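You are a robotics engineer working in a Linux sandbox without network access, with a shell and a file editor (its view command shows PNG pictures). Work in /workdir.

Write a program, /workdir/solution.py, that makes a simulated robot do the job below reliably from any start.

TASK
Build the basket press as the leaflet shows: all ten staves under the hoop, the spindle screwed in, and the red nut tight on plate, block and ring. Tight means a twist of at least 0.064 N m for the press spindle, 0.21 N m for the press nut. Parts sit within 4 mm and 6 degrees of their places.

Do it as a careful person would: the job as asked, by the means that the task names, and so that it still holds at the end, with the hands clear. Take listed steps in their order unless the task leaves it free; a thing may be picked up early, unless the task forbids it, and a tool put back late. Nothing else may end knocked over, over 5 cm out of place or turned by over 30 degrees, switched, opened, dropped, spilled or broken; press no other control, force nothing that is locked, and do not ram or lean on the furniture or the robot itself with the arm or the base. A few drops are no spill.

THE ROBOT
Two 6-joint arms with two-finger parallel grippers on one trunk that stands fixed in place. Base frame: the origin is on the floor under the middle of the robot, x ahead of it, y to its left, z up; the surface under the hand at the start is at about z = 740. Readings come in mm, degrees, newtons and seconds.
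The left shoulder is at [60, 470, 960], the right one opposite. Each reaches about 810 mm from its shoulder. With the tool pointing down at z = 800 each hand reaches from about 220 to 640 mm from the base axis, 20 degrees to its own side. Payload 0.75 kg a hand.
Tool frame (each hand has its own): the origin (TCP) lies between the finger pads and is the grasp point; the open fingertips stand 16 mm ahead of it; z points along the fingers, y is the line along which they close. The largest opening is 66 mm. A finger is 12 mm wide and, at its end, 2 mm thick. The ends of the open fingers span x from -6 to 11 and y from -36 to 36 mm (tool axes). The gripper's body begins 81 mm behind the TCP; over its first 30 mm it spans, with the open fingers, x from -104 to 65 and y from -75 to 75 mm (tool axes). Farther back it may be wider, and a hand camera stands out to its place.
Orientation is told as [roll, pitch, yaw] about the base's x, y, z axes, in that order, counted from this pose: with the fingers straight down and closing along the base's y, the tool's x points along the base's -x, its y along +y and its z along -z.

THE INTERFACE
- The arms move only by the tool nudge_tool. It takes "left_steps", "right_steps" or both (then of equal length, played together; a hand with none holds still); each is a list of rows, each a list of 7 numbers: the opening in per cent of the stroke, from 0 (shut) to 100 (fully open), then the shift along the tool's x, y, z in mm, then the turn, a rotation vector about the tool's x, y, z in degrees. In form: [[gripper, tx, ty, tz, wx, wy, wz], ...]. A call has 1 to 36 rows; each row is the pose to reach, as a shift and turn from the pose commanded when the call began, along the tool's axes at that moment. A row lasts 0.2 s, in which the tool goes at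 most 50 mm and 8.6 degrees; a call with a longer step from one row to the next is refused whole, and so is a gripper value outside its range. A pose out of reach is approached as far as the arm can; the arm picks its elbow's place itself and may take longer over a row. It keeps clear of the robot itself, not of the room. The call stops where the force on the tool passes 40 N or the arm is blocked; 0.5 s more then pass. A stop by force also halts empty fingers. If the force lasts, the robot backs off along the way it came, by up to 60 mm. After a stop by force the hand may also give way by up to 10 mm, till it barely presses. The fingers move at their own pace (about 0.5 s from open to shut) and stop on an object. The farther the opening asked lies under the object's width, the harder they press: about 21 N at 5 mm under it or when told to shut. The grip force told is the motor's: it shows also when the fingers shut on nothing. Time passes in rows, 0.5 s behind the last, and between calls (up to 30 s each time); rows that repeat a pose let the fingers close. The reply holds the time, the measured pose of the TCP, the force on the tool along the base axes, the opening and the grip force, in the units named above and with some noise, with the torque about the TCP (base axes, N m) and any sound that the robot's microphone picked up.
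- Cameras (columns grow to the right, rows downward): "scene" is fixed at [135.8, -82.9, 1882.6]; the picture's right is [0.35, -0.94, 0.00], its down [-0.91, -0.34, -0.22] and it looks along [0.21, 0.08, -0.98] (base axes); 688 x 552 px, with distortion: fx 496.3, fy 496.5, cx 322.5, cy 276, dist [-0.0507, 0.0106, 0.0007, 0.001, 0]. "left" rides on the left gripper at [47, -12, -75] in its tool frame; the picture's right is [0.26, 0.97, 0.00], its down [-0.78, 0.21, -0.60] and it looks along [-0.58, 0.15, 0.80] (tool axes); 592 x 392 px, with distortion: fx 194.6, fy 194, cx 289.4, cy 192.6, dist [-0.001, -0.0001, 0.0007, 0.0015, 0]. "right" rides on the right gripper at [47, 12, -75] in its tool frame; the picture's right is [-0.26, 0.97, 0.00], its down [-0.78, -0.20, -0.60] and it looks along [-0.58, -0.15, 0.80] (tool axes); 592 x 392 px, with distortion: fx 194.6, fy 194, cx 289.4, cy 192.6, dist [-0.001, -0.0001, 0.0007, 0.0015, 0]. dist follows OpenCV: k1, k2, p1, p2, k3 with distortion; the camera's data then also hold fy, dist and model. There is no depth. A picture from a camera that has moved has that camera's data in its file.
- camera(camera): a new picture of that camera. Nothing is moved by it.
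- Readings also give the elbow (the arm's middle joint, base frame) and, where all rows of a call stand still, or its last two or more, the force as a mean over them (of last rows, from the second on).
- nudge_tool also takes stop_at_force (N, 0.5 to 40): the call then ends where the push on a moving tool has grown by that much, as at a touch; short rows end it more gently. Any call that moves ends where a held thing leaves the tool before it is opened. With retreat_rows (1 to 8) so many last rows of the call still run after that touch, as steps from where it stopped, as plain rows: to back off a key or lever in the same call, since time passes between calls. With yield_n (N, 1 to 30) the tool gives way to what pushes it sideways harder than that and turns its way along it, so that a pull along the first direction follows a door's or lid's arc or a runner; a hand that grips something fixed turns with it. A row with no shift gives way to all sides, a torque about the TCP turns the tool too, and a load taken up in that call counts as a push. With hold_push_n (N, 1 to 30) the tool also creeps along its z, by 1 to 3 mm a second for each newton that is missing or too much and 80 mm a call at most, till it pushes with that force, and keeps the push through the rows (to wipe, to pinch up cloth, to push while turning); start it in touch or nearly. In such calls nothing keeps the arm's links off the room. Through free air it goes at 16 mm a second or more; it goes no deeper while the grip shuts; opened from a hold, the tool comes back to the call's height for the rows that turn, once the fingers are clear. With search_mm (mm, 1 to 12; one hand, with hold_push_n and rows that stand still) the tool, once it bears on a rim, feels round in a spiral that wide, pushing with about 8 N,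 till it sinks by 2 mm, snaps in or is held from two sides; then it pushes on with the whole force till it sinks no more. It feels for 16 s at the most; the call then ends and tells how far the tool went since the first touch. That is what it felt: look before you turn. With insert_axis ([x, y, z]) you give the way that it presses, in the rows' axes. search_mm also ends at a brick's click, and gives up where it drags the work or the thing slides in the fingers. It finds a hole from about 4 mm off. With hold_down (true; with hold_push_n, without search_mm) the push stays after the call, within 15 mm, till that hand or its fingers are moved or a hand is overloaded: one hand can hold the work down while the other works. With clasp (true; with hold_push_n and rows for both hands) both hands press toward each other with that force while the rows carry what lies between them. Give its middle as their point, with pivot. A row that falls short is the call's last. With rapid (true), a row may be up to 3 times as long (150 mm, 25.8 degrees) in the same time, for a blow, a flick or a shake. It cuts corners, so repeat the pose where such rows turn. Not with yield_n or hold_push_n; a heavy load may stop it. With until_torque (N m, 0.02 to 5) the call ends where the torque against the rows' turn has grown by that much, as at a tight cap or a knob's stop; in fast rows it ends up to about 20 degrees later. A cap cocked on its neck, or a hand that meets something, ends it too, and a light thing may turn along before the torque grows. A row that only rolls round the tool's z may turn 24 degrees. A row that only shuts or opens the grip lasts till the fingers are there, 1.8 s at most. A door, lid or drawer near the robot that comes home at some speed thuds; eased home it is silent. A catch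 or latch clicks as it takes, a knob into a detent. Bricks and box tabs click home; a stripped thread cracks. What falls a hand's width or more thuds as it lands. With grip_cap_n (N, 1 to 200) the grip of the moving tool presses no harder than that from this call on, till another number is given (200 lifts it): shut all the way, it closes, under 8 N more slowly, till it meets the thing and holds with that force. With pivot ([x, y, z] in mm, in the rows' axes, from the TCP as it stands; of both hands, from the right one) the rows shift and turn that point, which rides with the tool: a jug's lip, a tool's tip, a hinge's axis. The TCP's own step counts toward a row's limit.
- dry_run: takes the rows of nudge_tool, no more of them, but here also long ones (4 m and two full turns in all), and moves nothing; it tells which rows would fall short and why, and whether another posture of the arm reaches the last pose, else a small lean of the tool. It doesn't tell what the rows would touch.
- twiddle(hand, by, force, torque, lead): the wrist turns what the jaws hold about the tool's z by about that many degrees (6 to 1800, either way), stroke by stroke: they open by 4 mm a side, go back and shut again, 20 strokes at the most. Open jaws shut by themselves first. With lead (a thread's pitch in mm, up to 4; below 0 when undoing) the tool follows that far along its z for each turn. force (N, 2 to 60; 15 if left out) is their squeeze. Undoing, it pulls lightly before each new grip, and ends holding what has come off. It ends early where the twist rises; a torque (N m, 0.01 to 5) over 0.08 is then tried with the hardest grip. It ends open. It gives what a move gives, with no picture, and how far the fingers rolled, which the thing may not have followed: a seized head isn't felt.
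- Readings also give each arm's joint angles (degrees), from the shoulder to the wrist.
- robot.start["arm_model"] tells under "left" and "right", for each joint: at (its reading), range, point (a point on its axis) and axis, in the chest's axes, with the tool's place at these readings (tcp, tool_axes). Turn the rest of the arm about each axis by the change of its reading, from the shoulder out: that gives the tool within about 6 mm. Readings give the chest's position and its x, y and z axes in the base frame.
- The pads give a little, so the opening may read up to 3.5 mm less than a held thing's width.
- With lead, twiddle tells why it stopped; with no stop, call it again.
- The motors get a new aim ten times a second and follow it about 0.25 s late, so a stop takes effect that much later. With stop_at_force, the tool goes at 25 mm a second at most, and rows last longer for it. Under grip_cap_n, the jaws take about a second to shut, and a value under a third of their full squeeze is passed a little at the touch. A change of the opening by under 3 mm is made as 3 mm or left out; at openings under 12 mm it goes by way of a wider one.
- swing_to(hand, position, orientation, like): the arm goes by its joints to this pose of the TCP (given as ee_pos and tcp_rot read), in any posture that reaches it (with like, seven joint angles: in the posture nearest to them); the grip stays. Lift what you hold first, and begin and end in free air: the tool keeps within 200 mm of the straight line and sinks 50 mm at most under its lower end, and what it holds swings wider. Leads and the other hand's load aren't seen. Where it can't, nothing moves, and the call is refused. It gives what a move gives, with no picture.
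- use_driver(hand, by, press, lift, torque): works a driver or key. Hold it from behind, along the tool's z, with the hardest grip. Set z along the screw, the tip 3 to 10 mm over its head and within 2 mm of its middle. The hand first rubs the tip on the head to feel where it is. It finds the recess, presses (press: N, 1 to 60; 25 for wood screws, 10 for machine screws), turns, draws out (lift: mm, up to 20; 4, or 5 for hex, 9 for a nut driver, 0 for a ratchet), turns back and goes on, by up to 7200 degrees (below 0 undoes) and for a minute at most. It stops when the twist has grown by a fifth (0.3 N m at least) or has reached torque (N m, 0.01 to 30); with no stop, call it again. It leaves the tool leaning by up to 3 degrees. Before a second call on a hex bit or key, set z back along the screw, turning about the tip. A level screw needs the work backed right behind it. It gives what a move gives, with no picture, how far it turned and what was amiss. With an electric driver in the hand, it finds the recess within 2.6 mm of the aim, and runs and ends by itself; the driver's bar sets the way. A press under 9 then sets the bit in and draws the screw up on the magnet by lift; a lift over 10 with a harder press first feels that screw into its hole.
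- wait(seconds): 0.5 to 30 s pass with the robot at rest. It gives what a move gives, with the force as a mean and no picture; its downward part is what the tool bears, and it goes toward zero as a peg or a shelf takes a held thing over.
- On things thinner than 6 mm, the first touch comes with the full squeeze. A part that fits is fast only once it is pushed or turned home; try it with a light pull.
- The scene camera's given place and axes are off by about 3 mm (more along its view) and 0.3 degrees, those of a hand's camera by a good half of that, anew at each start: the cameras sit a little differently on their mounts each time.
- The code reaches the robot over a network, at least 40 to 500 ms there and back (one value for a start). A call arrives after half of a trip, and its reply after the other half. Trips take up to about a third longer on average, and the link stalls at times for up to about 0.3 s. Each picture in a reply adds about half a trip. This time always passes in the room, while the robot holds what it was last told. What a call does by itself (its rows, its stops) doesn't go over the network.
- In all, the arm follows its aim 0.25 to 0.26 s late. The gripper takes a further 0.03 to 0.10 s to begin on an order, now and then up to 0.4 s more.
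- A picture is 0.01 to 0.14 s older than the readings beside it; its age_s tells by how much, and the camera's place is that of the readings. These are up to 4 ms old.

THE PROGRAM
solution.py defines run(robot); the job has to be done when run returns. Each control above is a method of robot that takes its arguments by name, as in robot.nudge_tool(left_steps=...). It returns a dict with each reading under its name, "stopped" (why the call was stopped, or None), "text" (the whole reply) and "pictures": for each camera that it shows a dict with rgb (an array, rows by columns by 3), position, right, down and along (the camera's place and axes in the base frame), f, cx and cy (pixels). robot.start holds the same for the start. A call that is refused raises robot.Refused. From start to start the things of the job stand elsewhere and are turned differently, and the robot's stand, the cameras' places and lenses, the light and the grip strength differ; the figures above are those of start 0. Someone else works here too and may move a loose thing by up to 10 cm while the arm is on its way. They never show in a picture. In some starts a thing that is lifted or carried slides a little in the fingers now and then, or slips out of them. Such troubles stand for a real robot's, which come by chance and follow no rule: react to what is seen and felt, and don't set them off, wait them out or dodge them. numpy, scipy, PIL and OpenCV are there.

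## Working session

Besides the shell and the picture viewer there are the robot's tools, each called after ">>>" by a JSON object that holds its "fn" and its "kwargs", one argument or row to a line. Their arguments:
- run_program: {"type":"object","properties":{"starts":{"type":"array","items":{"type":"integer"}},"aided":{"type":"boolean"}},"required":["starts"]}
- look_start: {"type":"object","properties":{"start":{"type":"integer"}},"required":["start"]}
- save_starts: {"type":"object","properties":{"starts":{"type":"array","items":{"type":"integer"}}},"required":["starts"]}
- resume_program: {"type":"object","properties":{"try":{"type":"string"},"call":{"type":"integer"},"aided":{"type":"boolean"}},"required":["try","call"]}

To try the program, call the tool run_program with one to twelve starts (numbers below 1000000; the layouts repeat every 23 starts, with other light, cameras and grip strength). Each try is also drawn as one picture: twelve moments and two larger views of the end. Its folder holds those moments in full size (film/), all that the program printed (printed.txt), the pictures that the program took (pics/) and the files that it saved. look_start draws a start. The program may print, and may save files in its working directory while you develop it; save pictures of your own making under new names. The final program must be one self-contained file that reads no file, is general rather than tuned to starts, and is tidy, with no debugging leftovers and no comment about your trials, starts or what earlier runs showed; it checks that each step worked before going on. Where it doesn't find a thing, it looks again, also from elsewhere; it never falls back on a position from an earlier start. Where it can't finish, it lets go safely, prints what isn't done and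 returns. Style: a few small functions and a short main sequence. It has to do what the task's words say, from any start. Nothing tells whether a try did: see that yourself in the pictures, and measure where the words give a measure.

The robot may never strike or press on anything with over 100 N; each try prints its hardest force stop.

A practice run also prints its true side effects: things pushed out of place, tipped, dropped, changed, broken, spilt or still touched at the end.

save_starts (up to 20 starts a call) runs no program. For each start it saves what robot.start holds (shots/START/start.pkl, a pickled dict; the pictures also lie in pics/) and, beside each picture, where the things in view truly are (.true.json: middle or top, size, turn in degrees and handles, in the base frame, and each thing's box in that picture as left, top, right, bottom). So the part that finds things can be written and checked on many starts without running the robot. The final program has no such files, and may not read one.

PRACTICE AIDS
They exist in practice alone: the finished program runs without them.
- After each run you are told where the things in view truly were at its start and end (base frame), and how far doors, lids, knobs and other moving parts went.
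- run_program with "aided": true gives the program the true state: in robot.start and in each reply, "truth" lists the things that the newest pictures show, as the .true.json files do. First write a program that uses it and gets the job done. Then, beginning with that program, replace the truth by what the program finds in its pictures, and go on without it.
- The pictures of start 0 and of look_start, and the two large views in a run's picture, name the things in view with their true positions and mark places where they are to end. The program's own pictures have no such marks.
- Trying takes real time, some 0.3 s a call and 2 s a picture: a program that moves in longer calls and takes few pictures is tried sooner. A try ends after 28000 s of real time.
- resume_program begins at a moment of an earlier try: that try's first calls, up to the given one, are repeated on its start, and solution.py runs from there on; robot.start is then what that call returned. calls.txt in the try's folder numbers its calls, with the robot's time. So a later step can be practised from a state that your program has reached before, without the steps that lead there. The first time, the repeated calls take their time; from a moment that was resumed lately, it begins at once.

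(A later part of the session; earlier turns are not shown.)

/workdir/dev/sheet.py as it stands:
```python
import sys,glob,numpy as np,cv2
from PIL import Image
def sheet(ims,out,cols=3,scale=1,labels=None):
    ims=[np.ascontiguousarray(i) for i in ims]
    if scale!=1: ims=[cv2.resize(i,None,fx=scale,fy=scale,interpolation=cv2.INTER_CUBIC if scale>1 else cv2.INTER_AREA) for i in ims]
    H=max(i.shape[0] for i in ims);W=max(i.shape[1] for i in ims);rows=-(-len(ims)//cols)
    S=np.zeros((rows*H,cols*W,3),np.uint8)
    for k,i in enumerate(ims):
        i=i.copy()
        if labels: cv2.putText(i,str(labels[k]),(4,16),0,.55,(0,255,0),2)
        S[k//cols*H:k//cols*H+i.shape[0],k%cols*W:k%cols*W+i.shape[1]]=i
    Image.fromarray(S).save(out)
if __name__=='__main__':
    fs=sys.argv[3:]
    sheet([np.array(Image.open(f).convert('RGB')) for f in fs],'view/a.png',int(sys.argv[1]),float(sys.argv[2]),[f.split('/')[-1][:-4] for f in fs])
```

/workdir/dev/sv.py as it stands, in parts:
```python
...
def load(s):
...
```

```bash
cd /workdir && python3 - <<'E'
import pickle,numpy as np
log=pickle.load(open('runs/030_start0/log.pkl','rb'))
for n,name,k,r in log:
    if name=='camera' and 30<n<160:
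        print(n,k['camera'],[(tuple(int(x) for x in t['centre']),int(t['yaw'])) for t in r['truth'] if t['name']=='oak stave' and t['centre'][1]>310],[ (t['centre'],t['yaw']) for t in r['truth'] if 'holder' in t['name']])
for n,name,k,r in log[380:]:
    print(n,name,{a:(b if not a.endswith('steps') else len(b)) for a,b in k.items()},[r.get(x) for x in ('left_ee_pos','left_tcp_rot','right_ee_pos','right_tcp_rot','left_joint angles')])
E
python3 dev/sheet.py 3 0.85 runs/030_start0/pics/{078,080,086,112,114,123}_left.png
```

```text
33 left [((404, 340, 800), -91), ((484, 340, 800), -91)] []
35 left [((404, 340, 800), -91), ((484, 340, 800), -91)] []
42 left [((404, 341, 800), -91), ((484, 340, 800), -91)] []
46 left [((404, 341, 800), -91), ((484, 340, 800), -91)] []
48 left [((404, 341, 800), -91), ((484, 340, 800), -91)] []
53 left [((404, 341, 800), -91), ((484, 340, 800), -91)] []
57 left [((404, 341, 800), -91), ((484, 340, 800), -91)] []
70 left [((404, 341, 800), -91), ((484, 340, 800), -91)] []
74 left [((404, 341, 800), -91), ((484, 340, 800), -91)] []
78 left [((404, 341, 800), -91), ((484, 340, 800), -91)] []
80 left [((404, 341, 800), -91), ((484, 340, 800), -91)] []
86 left [((404, 341, 800), -91), ((484, 340, 800), -91)] []
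89 left [((404, 341, 800), -91), ((484, 340, 800), -91)] []
91 left [((404, 341, 800), -91), ((484, 340, 800), -91)] []
95 left [((404, 341, 800), -91), ((484, 340, 800), -91)] []
104 left [((404, 341, 800), -91), ((484, 340, 800), -91)] []
107 left [((404, 341, 800), -91), ((484, 340, 800), -91)] []
112 left [((404, 341, 800), -91), ((484, 340, 800), -91)] []
114 left [((404, 341, 800), -91), ((484, 340, 800), -91)] []
123 left [((418, 350, 800), -97), ((505, 340, 800), -97)] []
127 left [((418, 350, 800), -97), ((505, 340, 800), -97)] []
129 left [((418, 350, 800), -97), ((505, 340, 800), -97)] []
138 left [((418, 350, 800), -97), ((505, 340, 800), -97)] []
142 left [((418, 350, 800), -97), ((505, 340, 800), -97)] []
147 left [((418, 350, 800), -97), ((505, 340, 800), -97)] []
149 left [((418, 350, 800), -97), ((505, 340, 800), -97)] []
155 left [((418, 351, 800), -97), ((505, 340, 800), -97)] []
158 left [((418, 351, 800), -97), ((505, 340, 800), -97)] []
381 nudge_tool {'left_steps': 3} [[519.4, -20.0, 876.6], [-1.3, -41.1, -17.9], [267.4, -402.4, 1090.6], [-0.1, -0.1, -0.5], [53.0, 50.1, 0.0, 55.3, -31.7, 43.0, 51.9]]
382 nudge_tool {'left_steps': 4} [[535.7, -33.9, 920.8], [-1.2, -41.3, -17.9], [267.4, -402.4, 1090.7], [-0.1, -0.1, -0.5], [52.6, 54.5, 0.0, 38.3, -26.4, 53.9, 43.6]]
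383 camera {'camera': 'left'} [None, None, None, None, None]
384 nudge_tool {'left_steps': 3} [[536.1, -34.0, 920.9], [-1.3, -41.3, -17.7], [267.4, -402.4, 1090.7], [-0.1, -0.1, -0.5], [52.5, 54.8, 0.0, 37.8, -26.3, 54.1, 43.5]]
385 swing_to {'hand': 'left', 'position': [514.2933856539009, -5.099071929016198, 1189.9289860130878], 'orientation': [-25.850856435359276, -58.20303292117428, 1.239612127111817], 'like': [52.556656326336615, 32.47430147709949, 0.0, 37.337556983876475, -26.466871268997128, 53.79998500884654, 43.49311834079671]} [[536.2, -33.3, 940.3], [-2.2, -42.7, -17.1], [267.4, -402.3, 1090.7], [-0.1, -0.1, -0.5], [52.6, 52.7, 0.0, 38.7, -26.6, 53.7, 43.7]]
386 swing_to {'hand': 'left', 'position': [509.97096282021647, 1.3178769668005827, 1207.2774107011712], 'orientation': [-27.969459922319086, -59.250273257325134, 3.106655723691004], 'like': [52.56183633010676, 30.431254259438035, 0.0, 38.26996047126253, -26.81013588440448, 53.440502653864534, 43.68854602908611]} [[537.0, -33.2, 981.8], [-5.1, -45.5, -14.9], [267.4, -402.3, 1090.7], [-0.1, -0.1, -0.5], [52.5, 49.4, 0.0, 38.4, -26.7, 53.9, 43.8]]
387 swing_to {'hand': 'left', 'position': [527.6061595668971, -20.481100241034177, 1116.8016568801097], 'orientation': [-16.906952318509106, -54.29245562393041, -5.970630902152899], 'like': [52.52920423235958, 38.4740621306537, 0.0, 37.92859638123872, -26.891266660382247, 53.61590168681088, 43.80856685963415]} [[529.1, -25.1, 1090.5], [-14.4, -52.5, -8.1], [267.4, -402.4, 1090.7], [-0.1, -0.1, -0.5], [52.6, 40.4, 0.0, 38.4, -26.6, 53.6, 43.7]]
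388 swing_to {'hand': 'left', 'position': [267.3648674525406, 400.96828656862493, 1093.8474982780463], 'orientation': [-0.37771304302532666, -0.6650677377228592, -0.036432365061127514], 'like': [18.27494882292201, -26.689661635761986, 0.0, 109.25924264722204, 0.15162517207852577, 96.68053043950457, 18.25494882292201]} [[269.6, 400.4, 1091.2], [-0.1, -0.4, 0.0], [267.4, -402.4, 1090.7], [-0.1, -0.1, -0.5], [18.4, -26.1, 0.0, 109.3, 0.0, 96.4, 18.3]]
389 nudge_tool {'left_steps': 3} [[268.5, 400.5, 1091.1], [-0.3, -0.1, 0.0], [267.4, -402.4, 1090.7], [-0.1, -0.1, -0.5], [18.2, -26.1, 0.0, 109.4, 0.3, 96.6, 18.2]]Traceback (most recent call last):
  File "/workdir/dev/sheet.py", line 15, in <module>
    sheet([np.array(Image.open(f).convert('RGB')) for f in fs],'view/a.png',int(sys.argv[1]),float(sys.argv[2]),[f.split('/')[-1][:-4] for f in fs])
                    ~~~~~~~~~~^^^
    fp = builtins.open(filename, "rb")
FileNotFoundError: [Errno 2] No such file or directory: 'runs/030_start0/pics/078_left.png'
```

View /workdir/view/a.png

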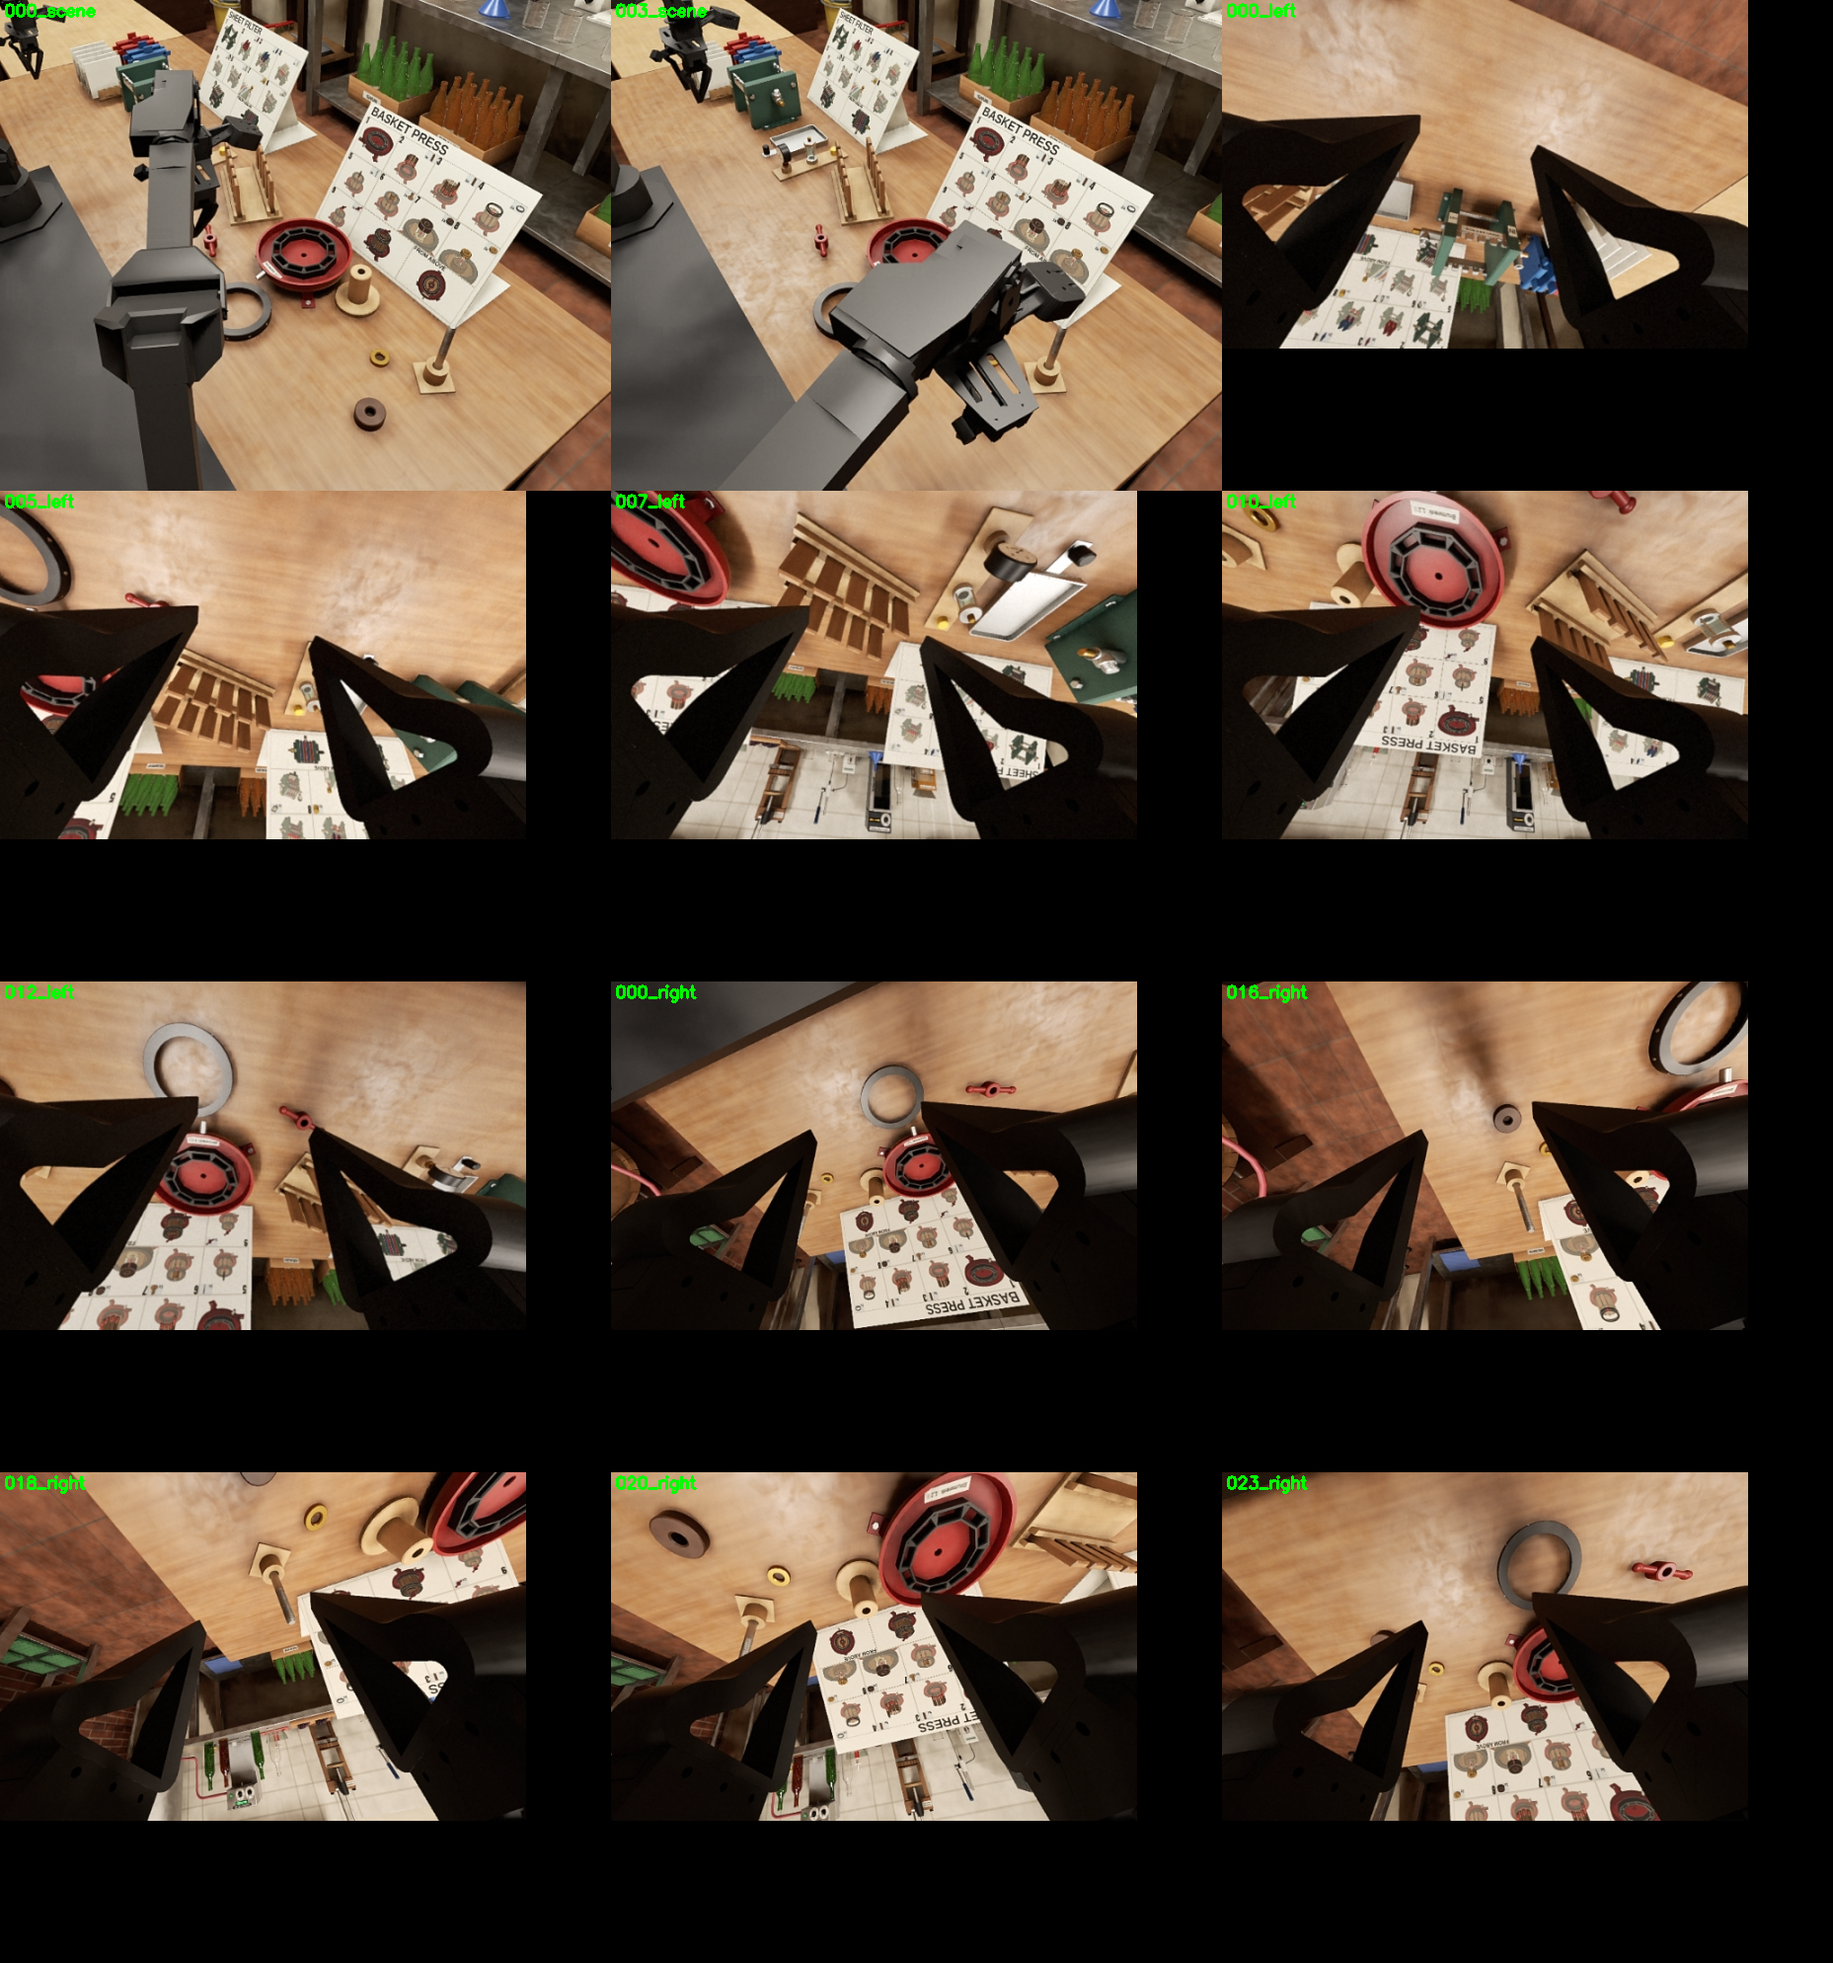

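```bash
cd /workdir && ls runs/030_start0/pics | grep png | tr '\n' ' '; ls runs/030_start0 | head -30; du -sh runs/030_start0; sed -n '30,34p;383,390p' runs/030_start0/calls.txt
```

```text
000_left.png 000_right.png 000_scene.png 003_scene.png 005_left.png 007_left.png 010_left.png 012_left.png 018_right.png 020_right.png 023_right.png 025_right.png 031_left.png 035_right.png 040_left.png 043_left.png 051_left.png 056_left.png 059_left.png 065_left.png 069_left.png 085_left.png 089_left.png 094_left.png 096_left.png 103_left.png 107_left.png 109_left.png 113_left.png 124_left.png 127_left.png 133_left.png 135_left.png 145_left.png 150_left.png 152_left.png 162_left.png 166_left.png 172_left.png 174_left.png 181_left.png 184_left.png 187_left.png 191_left.png 202_left.png 206_left.png 212_left.png 214_left.png 219_left.png 223_left.png 225_left.png 233_left.png 236_left.png 241_left.png 243_left.png 248_left.png 253_left.png 255_left.png 264_left.png 269_left.png 274_right.png 276_right.png 284_right.png 287_right.png 289_right.png 296_right.png 301_right.png 307_right.png 311_right.png 320_right.png 324_right.png 328_right.png 332_right.png 336_right.png 346_right.png 350_right.png 355_left.png 357_left.png 365_left.png 369_left.png 371_left.png 375_left.png 385_left.png 388_left.png 392_left.png 394_left.png 402_left.png 406_left.png 408_left.png 419_left.png 423_left.png calls.txt
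ck0000.pkl
ck0029.pkl
ck0074.pkl
ck0107.pkl
ck0142.pkl
ck0178.pkl
ck0206.pkl
ck0313.pkl
ck0349.pkl
ck0383.pkl
film
film.png
log.pkl
o.txt
pics
printed.txt
solution.py
start.pkl
42M	runs/030_start0
30 76.5 s swing_to
31 78.0 s nudge_tool
32 80.8 s swing_to
33 81.1 s camera
34 83.2 s nudge_tool
383 556.5 s camera
384 567.5 s nudge_tool
385 569.1 s swing_to
386 570.6 s swing_to
387 571.9 s swing_to
388 574.2 s swing_to
389 576.0 s nudge_tool
```

```bash
cd /workdir && for s in 1 8 17; do echo == $s; cut -c1-170 runs/030_start$s/o.txt | grep -v "  down\|  fit\|stops so far: ., the hardest at 40 N'\]\|  leave\|  approach\|find" | head -75; done
```

```text
== 1
  25 STEP the first five staves t=26 cpu=45
  25 POCKET 0 t=26 cpu=46
  25 plan stave L10/w28/t50/z104/d0 to seat t=26 cpu=48
  33   gripped 27.0 miss [-0.2  0.4  0.1] [-0.  -0.  -0.4]
  37   in hand [-0.1  0.   0.3  0.4 -0.9  0.1] TRUE [610. 267. 859.] yaw -60 tilt 1 (mine [ 1.1 -1.1 -0.3])
  43   align [ 2.  -1.2  2.1 -0.6 -0.2 -0. ] TRUE [599.  34. 860.] yaw -89 tilt 1 (mine [ 0.4 -0.2 -2.6])
  53   height -2.7 owed 6.5 TRUE [602.  35. 832.] yaw -89 tilt 1 (mine [-1.   1.  -2.4])
  57   placed [-1.   1.3 -3.3 -2.5  0.2  2.4] TRUE [603.  35. 832.] yaw -90 tilt 1 (mine [ 0.7  1.2 -3. ])
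  57 TROUBLE the stave is not in its place t=95 cpu=50
  62 plan stave L15/w28/t60/z95/d0 to seat t=104 cpu=52
  72   gripped 27.0 miss [-1.   0.5 -0.9] [ 0.5 -0.8 -0.1]
  75   in hand [-0.4  0.  -0.4  0.2 -2.7  0.5] TRUE [601.  36. 894.] yaw -89 tilt 2 (mine [ 0.7 -1.  -1.5])
  79   align [ 0.4  2.2  1.1  0.4 -0.2  0. ] TRUE [601.  35. 858.] yaw -90 tilt 1 (mine [ 1.4 -0.3 -1.6])
  89   height -2.1 owed 5.5 TRUE [602.  35. 832.] yaw -90 tilt 1 (mine [ 1.2  0.3 -1.8])
  93   placed [-0.1  0.8 -1.8 -3.  -0.  -0.3] TRUE [603.  35. 832.] yaw -90 tilt 0 (mine [ 1.   0.1 -1.5])
  93 POCKET 4 t=140 cpu=54
  93 plan stave L5/w28/t20/z104/d0 to seat t=140 cpu=56
 104   gripped 27.0 miss [-0.4  0.   0.2] [-0.4  0.2 -0.3]
 107   in hand [-0.1 -0.1  0.6 -0.8  1.   0.5] TRUE [476. 300. 849.] yaw -61 tilt 1 (mine [ 2.9 -1.3 -0.1])
 113   align [ 0.   2.3  6.5  0.8 -0.   0. ] TRUE [499.  68. 863.] yaw 55 tilt 1 (mine [ 1.  -1.3 -1.3])
 117   align [ 0.5 -1.7 -0.3  0.3 -0.   0. ] TRUE [496.  70. 856.] yaw 55 tilt 0 (mine [ 0.7 -1.6 -1. ])
 127   height -0.3 owed 6.9 TRUE [499.  69. 832.] yaw 55 tilt 0 (mine [ 0.7 -1.3 -0.1])
 131   placed [-0.1 -0.   0.1 -0.  -0.2  0.1] TRUE [499.  69. 832.] yaw 55 tilt 0 (mine [-0.1 -1.2  0.3])
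 131 POCKET 1 t=192 cpu=59
 131 plan stave L1/w10/t30/z97/d0 to seat t=192 cpu=59
 142   gripped 9.0 miss [ 0.5 -0.3 -0.2] [-0.2 -0.8  1.9]
 145   in hand [ 0.9  0.   0.4 -0.2 -0.5  0.3] TRUE [521. 441. 861.] yaw -60 tilt 1 (mine [ 3.  -1.5  1. ])
 150   align [-1.9 -2.5  0.8 -0.   0.   0. ] TRUE [587.  70. 858.] yaw 127 tilt 0 (mine [ 0.  -2.1 -1.8])
 154   align [ 1.7 -0.5  2.9 -0.1 -0.  -0. ] TRUE [591.  68. 860.] yaw 127 tilt 0 (mine [-0.  -1.9 -1.7])
 164   height 1.5 owed 9.2 TRUE [593.  67. 834.] yaw 127 tilt 3 (mine [-1.6 -0.3 -0.3])
 168   placed [-0.1 -0.3 -0.  -0.2 -0.2 -0.3] TRUE [591.  68. 832.] yaw 126 tilt 0 (mine [-0.9 -0.2  0.3])
 168 POCKET 3 t=242 cpu=64
 168 plan stave L2/w10/t20/z96/d0 to seat t=242 cpu=65
 170   REPLY swing_to stopped (left hand): the force on the tool passed its limit at 40 N (the readings are from after the stop); the commanded pose is now the measured o
 170 TROUBLE the left arm stopped: stopped (left hand): the force on the tool passed its limit at 40 N (the readings are from after the stop); the commanded pose is now t
 175 plan stave L3/w10/t20/z104/d0 to seat t=255 cpu=69
 185   gripped 9.0 miss [ 1.1  0.5 -0.5] [ 0.1  0.3 -0.1]
 188   in hand [ 1.7  0.1 -0.4  0.1  0.8  0. ] TRUE [549. 391. 862.] yaw -61 tilt 2 (mine [ 3.  -1.4  1.1])
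 193   align [ 2.4 -1.1  1.8 -0.2 -0.4 -0. ] TRUE [528.  87. 860.] yaw -168 tilt 1 (mine [ 1.2  1.2 -2.8])
 197   align [-0.4  0.4  1.3 -0.1 -0.4 -0. ] TRUE [525.  88. 859.] yaw -169 tilt 1 (mine [ 1.1  0.7 -2.3])
 204   height 11.2 owed 12.4 TRUE [527.  89. 846.] yaw -168 tilt 0 (mine [ 0.6  0.3 -2.4])
 208   align [ 3.5 -1.3  2.7 -1.7 -2.1 -0. ] TRUE [526.  88. 860.] yaw -166 tilt 3 (mine [ 2.5  1.  -1.9])
 211   align [ 0.3 -0.2  0.1 -1.8 -2.3 -0. ] TRUE [522.  88. 858.] yaw -166 tilt 3 (mine [ 3.   1.1 -2.5])
 217   height 10.2 owed 11.7 TRUE [525.  90. 845.] yaw -165 tilt 3 (mine [ 0.3  0.1 -2.5])
 221   align [ 2.3  0.7  2.2 -1.1 -1.7 -0. ] TRUE [526.  89. 860.] yaw -166 tilt 3 (mine [ 1.2  1.2 -2.5])
 225   align [-1.6 -0.3  0.8 -1.1 -1.6 -0. ] TRUE [523.  87. 859.] yaw -166 tilt 3 (mine [ 1.   0.9 -2.9])
 234   height 15.5 owed 12.5 TRUE [528.  83. 850.] yaw -167 tilt 3 (mine [ 1.4  0.7 -2.1])
 238   align [-1.   1.6  2.1 -0.  -0.1 -0. ] TRUE [524.  88. 860.] yaw -167 tilt 0 (mine [ 1.5  1.5 -2.5])
 242   align [ 0.5 -2.5  0.4  0.1 -0.1  0. ] TRUE [527.  85. 858.] yaw -167 tilt 0 (mine [ 1.2  1.  -2.2])
 249   height 15.2 owed 10.3 TRUE [528.  84. 850.] yaw -167 tilt 0 (mine [ 2.5  1.4 -2.4])
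 253   align [-0.3 -0.7  3.5 -0.2 -0.  -0. ] TRUE [525.  86. 861.] yaw -167 tilt 1 (mine [ 2.   1.7 -2.1])
 255   align [ 0.9  1.5  0.2 -0.2  0.   0. ] TRUE [526.  89. 858.] yaw -167 tilt 1 (mine [ 1.4  1.2 -2.4])
 261   height 11.0 owed 12.1 TRUE [527.  90. 846.] yaw -166 tilt 1 (mine [ 1.   0.4 -2.6])
 263 TROUBLE the stave does not go into its place t=358 cpu=75
 269   align [-0.4  3.3  0.9  0.2 -0.1  0. ] TRUE [524.  90. 859.] yaw -168 tilt 1 (mine [ 1.7  1.  -2.7])
 273   align [ 0.1 -0.3  1.2  0.9 -0.1  0. ] TRUE [526.  86. 859.] yaw -168 tilt 1 (mine [ 1.5  1.1 -2.3])
 280   height 15.2 owed 11.5 TRUE [529.  83. 850.] yaw -168 tilt 1 (mine [ 1.6  0.7 -2.4])
 284   align [ 0.6 -1.1  2.8 -0.2 -0.1 -0. ] TRUE [526.  87. 861.] yaw -168 tilt 0 (mine [ 1.9  0.5 -2.7])
 293   height 10.9 owed 13.1 TRUE [528.  89. 846.] yaw -167 tilt 1 (mine [-1.2 -0.6 -2.8])
 297   align [-1.6 -3.1  2.  -1.3  1.1  0. ] TRUE [529.  86. 861.] yaw -166 tilt 4 (mine [-1.8  0.  -3.6])
 301   align [-3.9  0.2 -1.6 -1.4  2.2  0. ] TRUE [527.  89. 857.] yaw -166 tilt 4 (mine [-2.2 -0.2 -3.2])
 307   height 30.2 owed 15.2 TRUE [533.  86. 867.] yaw -166 tilt 5 (mine [-2.  -0.3 -4.5])
 311   align [ 6.6 -0.2  1.2 -0.3 -5.2 -0. ] TRUE [527.  88. 859.] yaw -167 tilt 5 (mine [ 2.1  0.9 -2.6])
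 315   align [ 1.6 -2.3  2.6 -0.  -6.  -0. ] TRUE [522.  84. 859.] yaw -167 tilt 5 (mine [ 2.4  0.8 -1.2])
 324   height 11.2 owed 12.1 TRUE [526.  85. 845.] yaw -166 tilt 7 (mine [ 3.5 -2.  -1.8])
 328   align [-0.7  3.1  2.3  0.8  1.3 -0. ] TRUE [526.  90. 860.] yaw -167 tilt 1 (mine [ 0.9  0.6 -2.3])
 336   height 11.5 owed 9.3 TRUE [530.  89. 846.] yaw -167 tilt 3 (mine [ 0.8  0.4 -2.2])
 338 TROUBLE the stave does not go into its place t=440 cpu=79
 345   align [-2.5 -1.2  2.6 -0.1 -0.2 -0. ] TRUE [523.  86. 861.] yaw -168 tilt 1 (mine [ 1.9  0.2 -2.9])
 349   align [-0.5 -0.6 -0.9  0.1 -0.2  0. ] TRUE [525.  87. 857.] yaw -168 tilt 0 (mine [ 1.7  0.3 -2.5])
 358   height 12.0 owed 14.0 TRUE [529.  88. 847.] yaw -168 tilt 2 (mine [ 0.   0.1 -2.5])
 362   align [ 2.9 -2.2  2.7 -0.7 -1.8 -0. ] TRUE [528.  87. 861.] yaw -166 tilt 2 (mine [ 1.   0.1 -2.9])
 364   align [-0.3  0.3  0.8 -0.9 -2.  -0. ] TRUE [524.  88. 859.] yaw -166 tilt 2 (mine [ 0.9  0.6 -2.7])
 372   height 16.1 owed 12.2 TRUE [528.  86. 850.] yaw -167 tilt 3 (mine [ 2.6  1.1 -1.5])
 376   align [ 0.1  1.9  0.8  0.  -0.5  0. ] TRUE [523.  88. 857.] yaw -167 tilt 3 (mine [ 3.3  1.8 -0.8])
== 8
  27 STEP the first five staves t=57 cpu=43
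  27 POCKET 1 t=57 cpu=44
  27 plan stave L7/w10/t50/z104/d0 to seat t=57 cpu=45
  35   gripped 8.8 miss [-0.2  0.6  0. ] [ 0.4 -0.2  0.3]
  38   in hand [-0.1 -0.4  0.2 -0.8  0.2  0.6] TRUE [471. 212. 846.] yaw -82 tilt 1 (mine [ 5.   2.7 -0.7])
  44   align [  9.5 -19.6   2.2  -0.    0.2   0. ] TRUE [580. -50. 860.] yaw -53 tilt 1 (mine [ 2.2  3.  -2.7])
  48   align [-1.  -1.8 -1.2 -0.5  1.5  0. ] TRUE [590. -32. 856.] yaw -53 tilt 1 (mine [ 2.1  2.9 -2.1])
  57   height 7.8 owed 9.8 TRUE [592. -32. 842.] yaw -53 tilt 1 (mine [ 2.   3.5 -2.2])
  61   placed [-0.1 -0.  -0.8 -0.3 -0.3 -0.1] TRUE [591. -31. 832.] yaw -54 tilt 0 (mine [ 2.2  3.4 -0.8])
  61 POCKET 0 t=110 cpu=47
  61 plan stave L6/w28/t40/z105/d0 to [529.9  -7.6 782.1] t=110 cpu=56
  63   REPLY swing_to stopped (left hand): the force on the tool passed its limit at 40 N (the readings are from after the stop); the commanded pose is now the measured o
  63 TROUBLE the left arm stopped: stopped (left hand): the force on the tool passed its limit at 40 N (the readings are from after the stop); the commanded pose is now t
  68 plan stave L6/w28/t40/z97/d0 to [529.8  -6.9 782.2] t=131 cpu=67
  76   gripped 26.9 miss [-0.5  0.2  0.3] [-0.1 -0.2 -0.1]
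  81   in hand [-0.2 -0.2 -0.1 -0.  -0.4  0.3] TRUE [496. 263. 866.] yaw -82 tilt 0 (mine [ 4.5  4.  -0.5])
  87   align [-2.   5.   2.7  4.7  0.4 -0. ] TRUE [529. -11. 859.] yaw -161 tilt 4 (mine [ 2.7  3.8 -1. ])
  91   align [-0.9  0.7  1.6  5.   0.5 -0. ] TRUE [526.  -7. 858.] yaw -161 tilt 4 (mine [ 3.2  3.8 -1.1])
 101   height 2.2 owed 9.8 TRUE [525.  -7. 835.] yaw -162 tilt 6 (mine [ 2.8  3.1 -0.7])
 105   placed [ 0.2 -0.1 -2.9  0.7 -0.2  0. ] TRUE [526.  -7. 832.] yaw -162 tilt 4 (mine [ 3.6  1.1 -2.3])
 105 plan stave R14/w10/t60/z95/d0 to seat t=184 cpu=70
 114   gripped 8.8 miss [-0.6  0.3  0.2] [ 0.1  0.1 -0.4]
 118   in hand [-1.   0.1  0.9 -0.  -0.4  0.2] TRUE [528.  -9. 897.] yaw -162 tilt 5 (mine [ 2.3  4.7 -2.3])
 119 REFUSED swing_to it found no way there; nothing moved
 127   align [-0.2  1.7  1.1  0.1  0.5 -0. ] TRUE [599. -67. 859.] yaw -95 tilt 1 (mine [ 4.4  7.5 -2.4])
 136   height 11.3 owed 13.6 TRUE [603. -66. 846.] yaw -95 tilt 1 (mine [ 3.6  7.4 -2.2])
 140   align [ 0.5 -2.8  2.9 -1.4  0.4  0. ] TRUE [603. -66. 861.] yaw -95 tilt 2 (mine [ 3.8  6.9 -2.7])
 144   align [ 0.5  0.1  0.3 -1.5  0.1  0. ] TRUE [600. -66. 858.] yaw -95 tilt 2 (mine [ 3.9  7.  -2.2])
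 153   height 11.5 owed 11.5 TRUE [601. -65. 846.] yaw -95 tilt 3 (mine [ 3.6  7.1 -2. ])
 157   align [-2.   0.4  1.2 -0.1  0.4  0. ] TRUE [601. -68. 859.] yaw -95 tilt 1 (mine [ 3.8  6.9 -2.3])
 161   align [ 2.2 -1.5  1.   0.2  0.6 -0. ] TRUE [603. -64. 858.] yaw -95 tilt 1 (mine [ 4.4  7.3 -1.5])
 169   height 14.8 owed 10.1 TRUE [605. -62. 849.] yaw -95 tilt 1 (mine [ 3.8  7.2 -1.6])
 173   align [-0.2 -2.   2.7 -0.1  0.2  0. ] TRUE [603. -67. 860.] yaw -95 tilt 1 (mine [ 4.5  7.6 -1.8])
 177   align [-2.3  0.7 -0.6 -0.4  0.2  0. ] TRUE [600. -69. 857.] yaw -96 tilt 1 (mine [ 4.4  7.8 -2.1])
 186   height 11.6 owed 12.6 TRUE [602. -66. 846.] yaw -95 tilt 2 (mine [ 3.9  7.8 -1.9])
 190   align [ 0.6 -2.2  1.4 -1.9 -0.3 -0. ] TRUE [602. -67. 859.] yaw -96 tilt 3 (mine [ 4.3  8.1 -2.1])
 198   height 11.6 owed 9.2 TRUE [601. -68. 846.] yaw -96 tilt 4 (mine [ 3.9  8.3 -1.9])
 200 TROUBLE the stave does not go into its place t=311 cpu=74
 205   align [-0.4  0.9  1.1 -0.1  0.2  0. ] TRUE [601. -67. 859.] yaw -95 tilt 1 (mine [ 4.   7.9 -2.3])
 214   height 11.4 owed 13.7 TRUE [603. -65. 846.] yaw -95 tilt 1 (mine [ 4.4  8.5 -2. ])
 218   align [ 0.2 -0.7  4.3 -0.  -0.2 -0. ] TRUE [602. -67. 862.] yaw -95 tilt 1 (mine [ 4.6  8.  -2.1])
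 226   height 12.2 owed 9.5 TRUE [602. -65. 847.] yaw -96 tilt 2 (mine [ 4.4  8.7 -2.2])
 230   align [-1.  -1.1  2.8 -0.1  0.   0. ] TRUE [602. -68. 861.] yaw -95 tilt 1 (mine [ 5.   8.1 -2.6])
 234   align [ 2.3  0.1  0.9 -0.5 -0.2 -0. ] TRUE [601. -65. 859.] yaw -95 tilt 1 (mine [ 4.7  8.3 -2.5])
 242   height 12.0 owed 9.6 TRUE [601. -65. 847.] yaw -96 tilt 3 (mine [ 5.   9.1 -2.4])
 246   align [-0.7 -0.1  2.9  0.1  0.2 -0. ] TRUE [602. -68. 861.] yaw -95 tilt 0 (mine [ 4.3  8.6 -2.5])
 254   height 11.1 owed 11.9 TRUE [602. -66. 846.] yaw -94 tilt 1 (mine [ 4.6  7.9 -2.2])
 258   align [ 1.2 -4.1  2.7 -2.2 -0.4 -0. ] TRUE [604. -66. 861.] yaw -97 tilt 3 (mine [ 4.3  7.8 -2.7])
 262   align [ 0.5 -1.7  0.5 -2.6 -0.8 -0. ] TRUE [601. -67. 858.] yaw -97 tilt 4 (mine [ 4.5  8.1 -1.9])
 271   height 11.6 owed 13.3 TRUE [601. -66. 846.] yaw -97 tilt 4 (mine [ 4.8  8.4 -1.8])
 273 TROUBLE the stave does not go into its place t=389 cpu=76
 278   align [ 0.4  0.3  1.6  0.1 -0.   0. ] TRUE [602. -67. 860.] yaw -95 tilt 1 (mine [ 4.2  8.6 -2.8])
 285   height 11.1 owed 13.7 TRUE [603. -65. 846.] yaw -95 tilt 1 (mine [ 4.9  9.2 -2.2])
 289   align [-0.1 -1.8  3.5  0.  -0.1  0. ] TRUE [604. -68. 862.] yaw -95 tilt 1 (mine [ 4.2  8.9 -2.9])
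 297   height 11.5 owed 9.2 TRUE [602. -64. 846.] yaw -95 tilt 2 (mine [ 4.2  8.4 -1.9])
 301   align [-1.1  0.3  3.3  0.   0.2 -0. ] TRUE [601. -68. 861.] yaw -95 tilt 1 (mine [ 5.   8.4 -2. ])
 305   align [ 2.4 -0.6  1.2 -0.7  0.2  0. ] TRUE [602. -65. 859.] yaw -95 tilt 1 (mine [ 4.6  8.9 -2.1])
 313   height 12.7 owed 11.4 TRUE [602. -63. 847.] yaw -95 tilt 2 (mine [ 4.8  8.1 -1.7])
 317   align [ 1.  -1.6  2.1 -0.4  0.1  0. ] TRUE [603. -66. 860.] yaw -95 tilt 1 (mine [ 4.8  8.3 -2.3])
 320   align [-0.9  1.   0.7 -0.6  0.3  0. ] TRUE [600. -68. 859.] yaw -95 tilt 1 (mine [ 4.9  8.8 -2.6])
 329   height 11.3 owed 13.3 TRUE [601. -66. 846.] yaw -95 tilt 2 (mine [ 4.6  8.5 -2.1])
 333   align [-1.1 -0.8  1.5 -1.   0.6  0. ] TRUE [601. -68. 859.] yaw -95 tilt 2 (mine [ 5.4  8.9 -1.8])
 341   height 11.0 owed 10.7 TRUE [603. -65. 846.] yaw -95 tilt 1 (mine [ 4.5  8.6 -2.3])
 343 TROUBLE the stave does not go into its place t=462 cpu=78
 350   align [-1.6 -0.2  1.5 -0.1  0.2  0. ] TRUE [602. -69. 859.] yaw -95 tilt 1 (mine [ 4.6  9.  -1.8])
 359   height 11.3 owed 12.0 TRUE [602. -65. 846.] yaw -95 tilt 1 (mine [ 4.9  8.5 -2. ])
 363   align [ 0.8 -2.   3.2 -0.1 -0.1 -0. ] TRUE [604. -66. 861.] yaw -95 tilt 1 (mine [ 4.5  8.1 -2.1])
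 372   height 11.3 owed 13.3 TRUE [601. -67. 846.] yaw -95 tilt 2 (mine [ 5.1  9.3 -2. ])
 376   align [-0.7 -1.4  1.8 -0.6  0.8  0. ] TRUE [602. -67. 860.] yaw -95 tilt 1 (mine [ 5.5  8.5 -2.5])
 380   align [ 2.   0.8 -2.3 -0.7  0.8  0. ] TRUE [600. -64. 855.] yaw -95 tilt 1 (mine [ 5.5  8.3 -1.6])
 388   height 12.9 owed 10.5 TRUE [604. -63. 848.] yaw -96 tilt 0 (mine [ 4.8  8.6 -2.3])
 392   align [-1.  -1.5  2.7 -0.1 -0.1 -0. ] TRUE [603. -68. 861.] yaw -95 tilt 1 (mine [ 5.   8.4 -2.5])
 396   align [-0.5  1.3  0.4 -0.5 -0.1 -0. ] TRUE [600. -67. 858.] yaw -95 tilt 1 (mine [ 4.9  8.  -1.9])
 405   height 11.4 owed 12.8 TRUE [601. -67. 846.] yaw -96 tilt 3 (mine [ 5.1  9.1 -1.9])
 409   align [-1.   0.9  1.9 -0.3  1.   0. ] TRUE [600. -67. 860.] yaw -95 tilt 1 (mine [ 5.5  8.5 -2.4])
== 17
  25 STEP the first five staves t=26 cpu=33
  25 POCKET 0 t=26 cpu=34
  25 plan stave L6/w10/t50/z96/d0 to seat t=26 cpu=36
  33   gripped 8.8 miss [ 0.2 -0.7  0.6] [ 0.4 -0.   0.1]
  36   in hand [ 0.4 -0.2  0.3 -0.2  0.5  0. ] TRUE [591. 353. 908.] yaw -71 tilt 1 (mine [ 6.9 -3.7 -0.6])
  42   align [-10.9   2.5   2.4  -0.   -0.5  -0. ] TRUE [603.  98. 860.] yaw -82 tilt 2 (mine [ 5.3 -2.8 -2.7])
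  46   align [ 0.8  1.2  1.6  1.2 -1.1  0. ] TRUE [602.  87. 859.] yaw -82 tilt 3 (mine [ 5.5 -3.6 -2.5])
  54   height 12.6 owed 9.9 TRUE [602.  87. 847.] yaw -82 tilt 3 (mine [ 5.5 -2.6 -2.5])
  58   align [ 0.2  1.2  2.9  0.6 -0.2  0. ] TRUE [603.  86. 858.] yaw -90 tilt 2 (mine [ 5.3 -2.9 -0.1])
  66   height 14.6 owed 11.1 TRUE [603.  85. 846.] yaw -89 tilt 1 (mine [ 5.8 -2.7  0.6])
  70   align [-1.  -0.2  0.7 -0.2  0.4  0. ] TRUE [602.  86. 855.] yaw -90 tilt 1 (mine [ 5.7 -2.2  0.7])
  81   height 1.0 owed 11.4 TRUE [604.  85. 832.] yaw -90 tilt 1 (mine [ 5.2 -3.   0.9])
  85   placed [-0.  -0.  -0.8 -0.2 -0.1  0.1] TRUE [602.  85. 832.] yaw -90 tilt 0 (mine [ 5.7 -1.8 -0.8])
  85 POCKET 4 t=125 cpu=39
  85 plan stave L1/w10/t10/z95/d0 to seat t=125 cpu=40
  94   gripped 8.8 miss [-0.5 -0.1 -1.4] [0.3 0.3 0.1]
  97   in hand [-0.5 -0.  -1.8  0.1  0.  -0.1] TRUE [587. 251. 836.] yaw -71 tilt 2 (mine [ 7.2 -2.9 -0.5])
 102   align [ 0.5  3.6  7.3  0.8 -0.2  0. ] TRUE [501. 118. 863.] yaw -127 tilt 1 (mine [ 6.7 -1.7 -0.4])
 106   align [-0.6 -0.3 -0.9  0.4 -0.2  0. ] TRUE [498. 121. 855.] yaw -127 tilt 1 (mine [ 7.5 -1.8 -0.6])
 117   height -0.1 owed 9.0 TRUE [499. 119. 832.] yaw -127 tilt 1 (mine [ 6.4 -2.   0.2])
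 121   placed [-0.1 -0.  -0.8  0.  -0.4 -0.1] TRUE [498. 120. 832.] yaw -126 tilt 1 (mine [ 7.9 -1.5 -0.4])
 121 POCKET 3 t=168 cpu=43
 121 plan stave L1/w10/t10/z95/d0 to seat t=168 cpu=44
 131   gripped 8.8 miss [-0.3 -0.3  0.4] [-0.2  0.  -0.2]
 134   in hand [ 0.3 -0.1  0.5  0.2  0.2  0.1] TRUE [538. 235. 860.] yaw -72 tilt 2 (mine [ 7.6 -3.5 -1. ])
 140   align [-0.1 -0.8  2.1  0.1 -0.2  0. ] TRUE [527. 140. 859.] yaw 18 tilt 0 (mine [ 6.8 -2.5 -1.4])
 149   height 7.0 owed 9.5 TRUE [527. 140. 841.] yaw 18 tilt 1 (mine [ 6.5 -2.4 -1.5])
 153   placed [-0.1 -0.3 -0.8  0.5 -0.4 -0.2] TRUE [527. 139. 832.] yaw 18 tilt 0 (mine [ 6.6 -1.4 -0.3])
 153 POCKET 1 t=207 cpu=47
 153 plan stave L1/w10/t30/z97/d0 to seat t=207 cpu=47
 162   gripped 8.8 miss [ 0.8 -0.2  0.5] [-0.3 -0.1  0.4]
 165   in hand [ 0.1 -0.1 -0.4  0.3 -0.5  0. ] TRUE [494. 384. 862.] yaw -72 tilt 1 (mine [ 5.9 -3.   0. ])
 171   align [-1.  -0.6  1.5 -0.1  0.2  0. ] TRUE [590. 120. 858.] yaw 126 tilt 1 (mine [ 6.  -2.6 -1.1])
 179   height 12.8 owed 9.7 TRUE [594. 118. 846.] yaw 126 tilt 1 (mine [ 5.3 -2.4 -0.8])
 183   align [-0.3  0.8  2.   0.  -0.1  0. ] TRUE [592. 120. 858.] yaw 126 tilt 1 (mine [ 5.3 -2.3 -0.6])
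 195   height -0.7 owed 10.0 TRUE [592. 119. 832.] yaw 126 tilt 0 (mine [ 6.1 -3.2 -0.4])
 199   placed [-0.1  0.1 -0.1 -0.1 -0.  -0.1] TRUE [592. 119. 832.] yaw 126 tilt 0 (mine [ 5.  -1.8  0.3])
 199 POCKET 2 t=260 cpu=50
 199 plan stave L2/w10/t20/z104/d0 to seat t=260 cpu=51
 209   gripped 8.8 miss [ 1.4 -0.7  0.2] [ 0.4  0.5 -0.1]
 213   in hand [ 1.7 -0.1  0.3  0.5  0.1 -0.2] TRUE [527. 289. 831.] yaw -72 tilt 0 (mine [ 6.2 -3.1 -0. ])
 219   align [ 1.4 -0.8  3.5  0.1 -0.6  0. ] TRUE [563. 139. 860.] yaw 162 tilt 0 (mine [ 6.2 -2.3 -1. ])
 231   height -1.0 owed 10.0 TRUE [563. 140. 832.] yaw 162 tilt 0 (mine [ 7.5 -3.9 -0.6])
 235   placed [-0.1 -0.  -0.5 -0.5 -0.4 -0.3] TRUE [562. 141. 832.] yaw 162 tilt 1 (mine [ 6.2 -2.6 -0. ])
 235 STEP the other five staves t=307 cpu=54
 235 POCKET 9 t=307 cpu=56
 235 plan stave L13/w28/t40/z109/d9 to seat t=307 cpu=56
 244   gripped 26.8 miss [ 0.3 -0.2  0.3] [-0.  -0.1 -0.4]
 247   in hand [-0.3  0.2  0.5  0.8 -0.8 -0.6] TRUE [622. 210. 849.] yaw -72 tilt 0 (mine [ 6.1 -3.2 -1. ])
 253   align [-2.1  0.8  2.6  0.  -0.1  0. ] TRUE [592.  54. 860.] yaw -126 tilt 0 (mine [ 5.9 -2.4 -2.1])
 262   height 6.4 owed 5.1 TRUE [591.  52. 840.] yaw -126 tilt 1 (mine [ 6.2 -2.2 -1.3])
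 266   placed [ 0.4  0.1 -1.5 -0.3  0.3 -0.4] TRUE [592.  51. 832.] yaw -126 tilt 0 (mine [ 4.  -1.4 -1.1])
 266 POCKET 8 t=345 cpu=59
 266 plan stave L14/w28/t40/z109/d9 to seat t=345 cpu=60
 276   gripped 26.8 miss [ 0.8 -0.1 -0.1] [ 0.2 -0.1 -0.2]
 279   in hand [ 0.3 -0.  -0.3  0.2 -0.6  0.1] TRUE [613. 262. 861.] yaw -72 tilt 1 (mine [ 6.1 -3.3 -0.5])
 285   align [-1.7  1.5  3.  -0.  -0.  -0. ] TRUE [565.  31. 860.] yaw -161 tilt 0 (mine [ 4.8 -2.2 -1.5])
 292   height 6.4 owed 0.7 TRUE [561.  32. 841.] yaw -161 tilt 3 (mine [ 4.9 -0.3 -2.1])
 295   placed [ 0.1  0.2 -2.2 -0.2 -0.  -0. ] TRUE [563.  30. 832.] yaw -162 tilt 1 (mine [ 4.7 -0.6 -1.7])
 295 POCKET 7 t=380 cpu=62
 295 plan stave L1/w10/t30/z97/d0 to seat t=380 cpu=62
 304   gripped 8.8 miss [ 0.4 -0.3  0.3] [0.1 0.  0.2]
 307   in hand [-0.1 -0.  -0.9  0.5 -0.2  0. ] TRUE [508. 333. 865.] yaw -72 tilt 1 (mine [ 7.4 -3.5  0.6])
 307 TROUBLE no free way for the left arm t=398 cpu=65
 307 TROUBLE no free way for the left arm t=398 cpu=67
 307 TROUBLE no free way for the left arm t=398 cpu=69
 307 TROUBLE no free way for the left arm t=398 cpu=71
 307 TROUBLE no free way for the left arm t=398 cpu=73
 307 TROUBLE no free way for the left arm t=398 cpu=75
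 307 TROUBLE no free way for the left arm t=398 cpu=76
 308 END t=414 cpu=77
```

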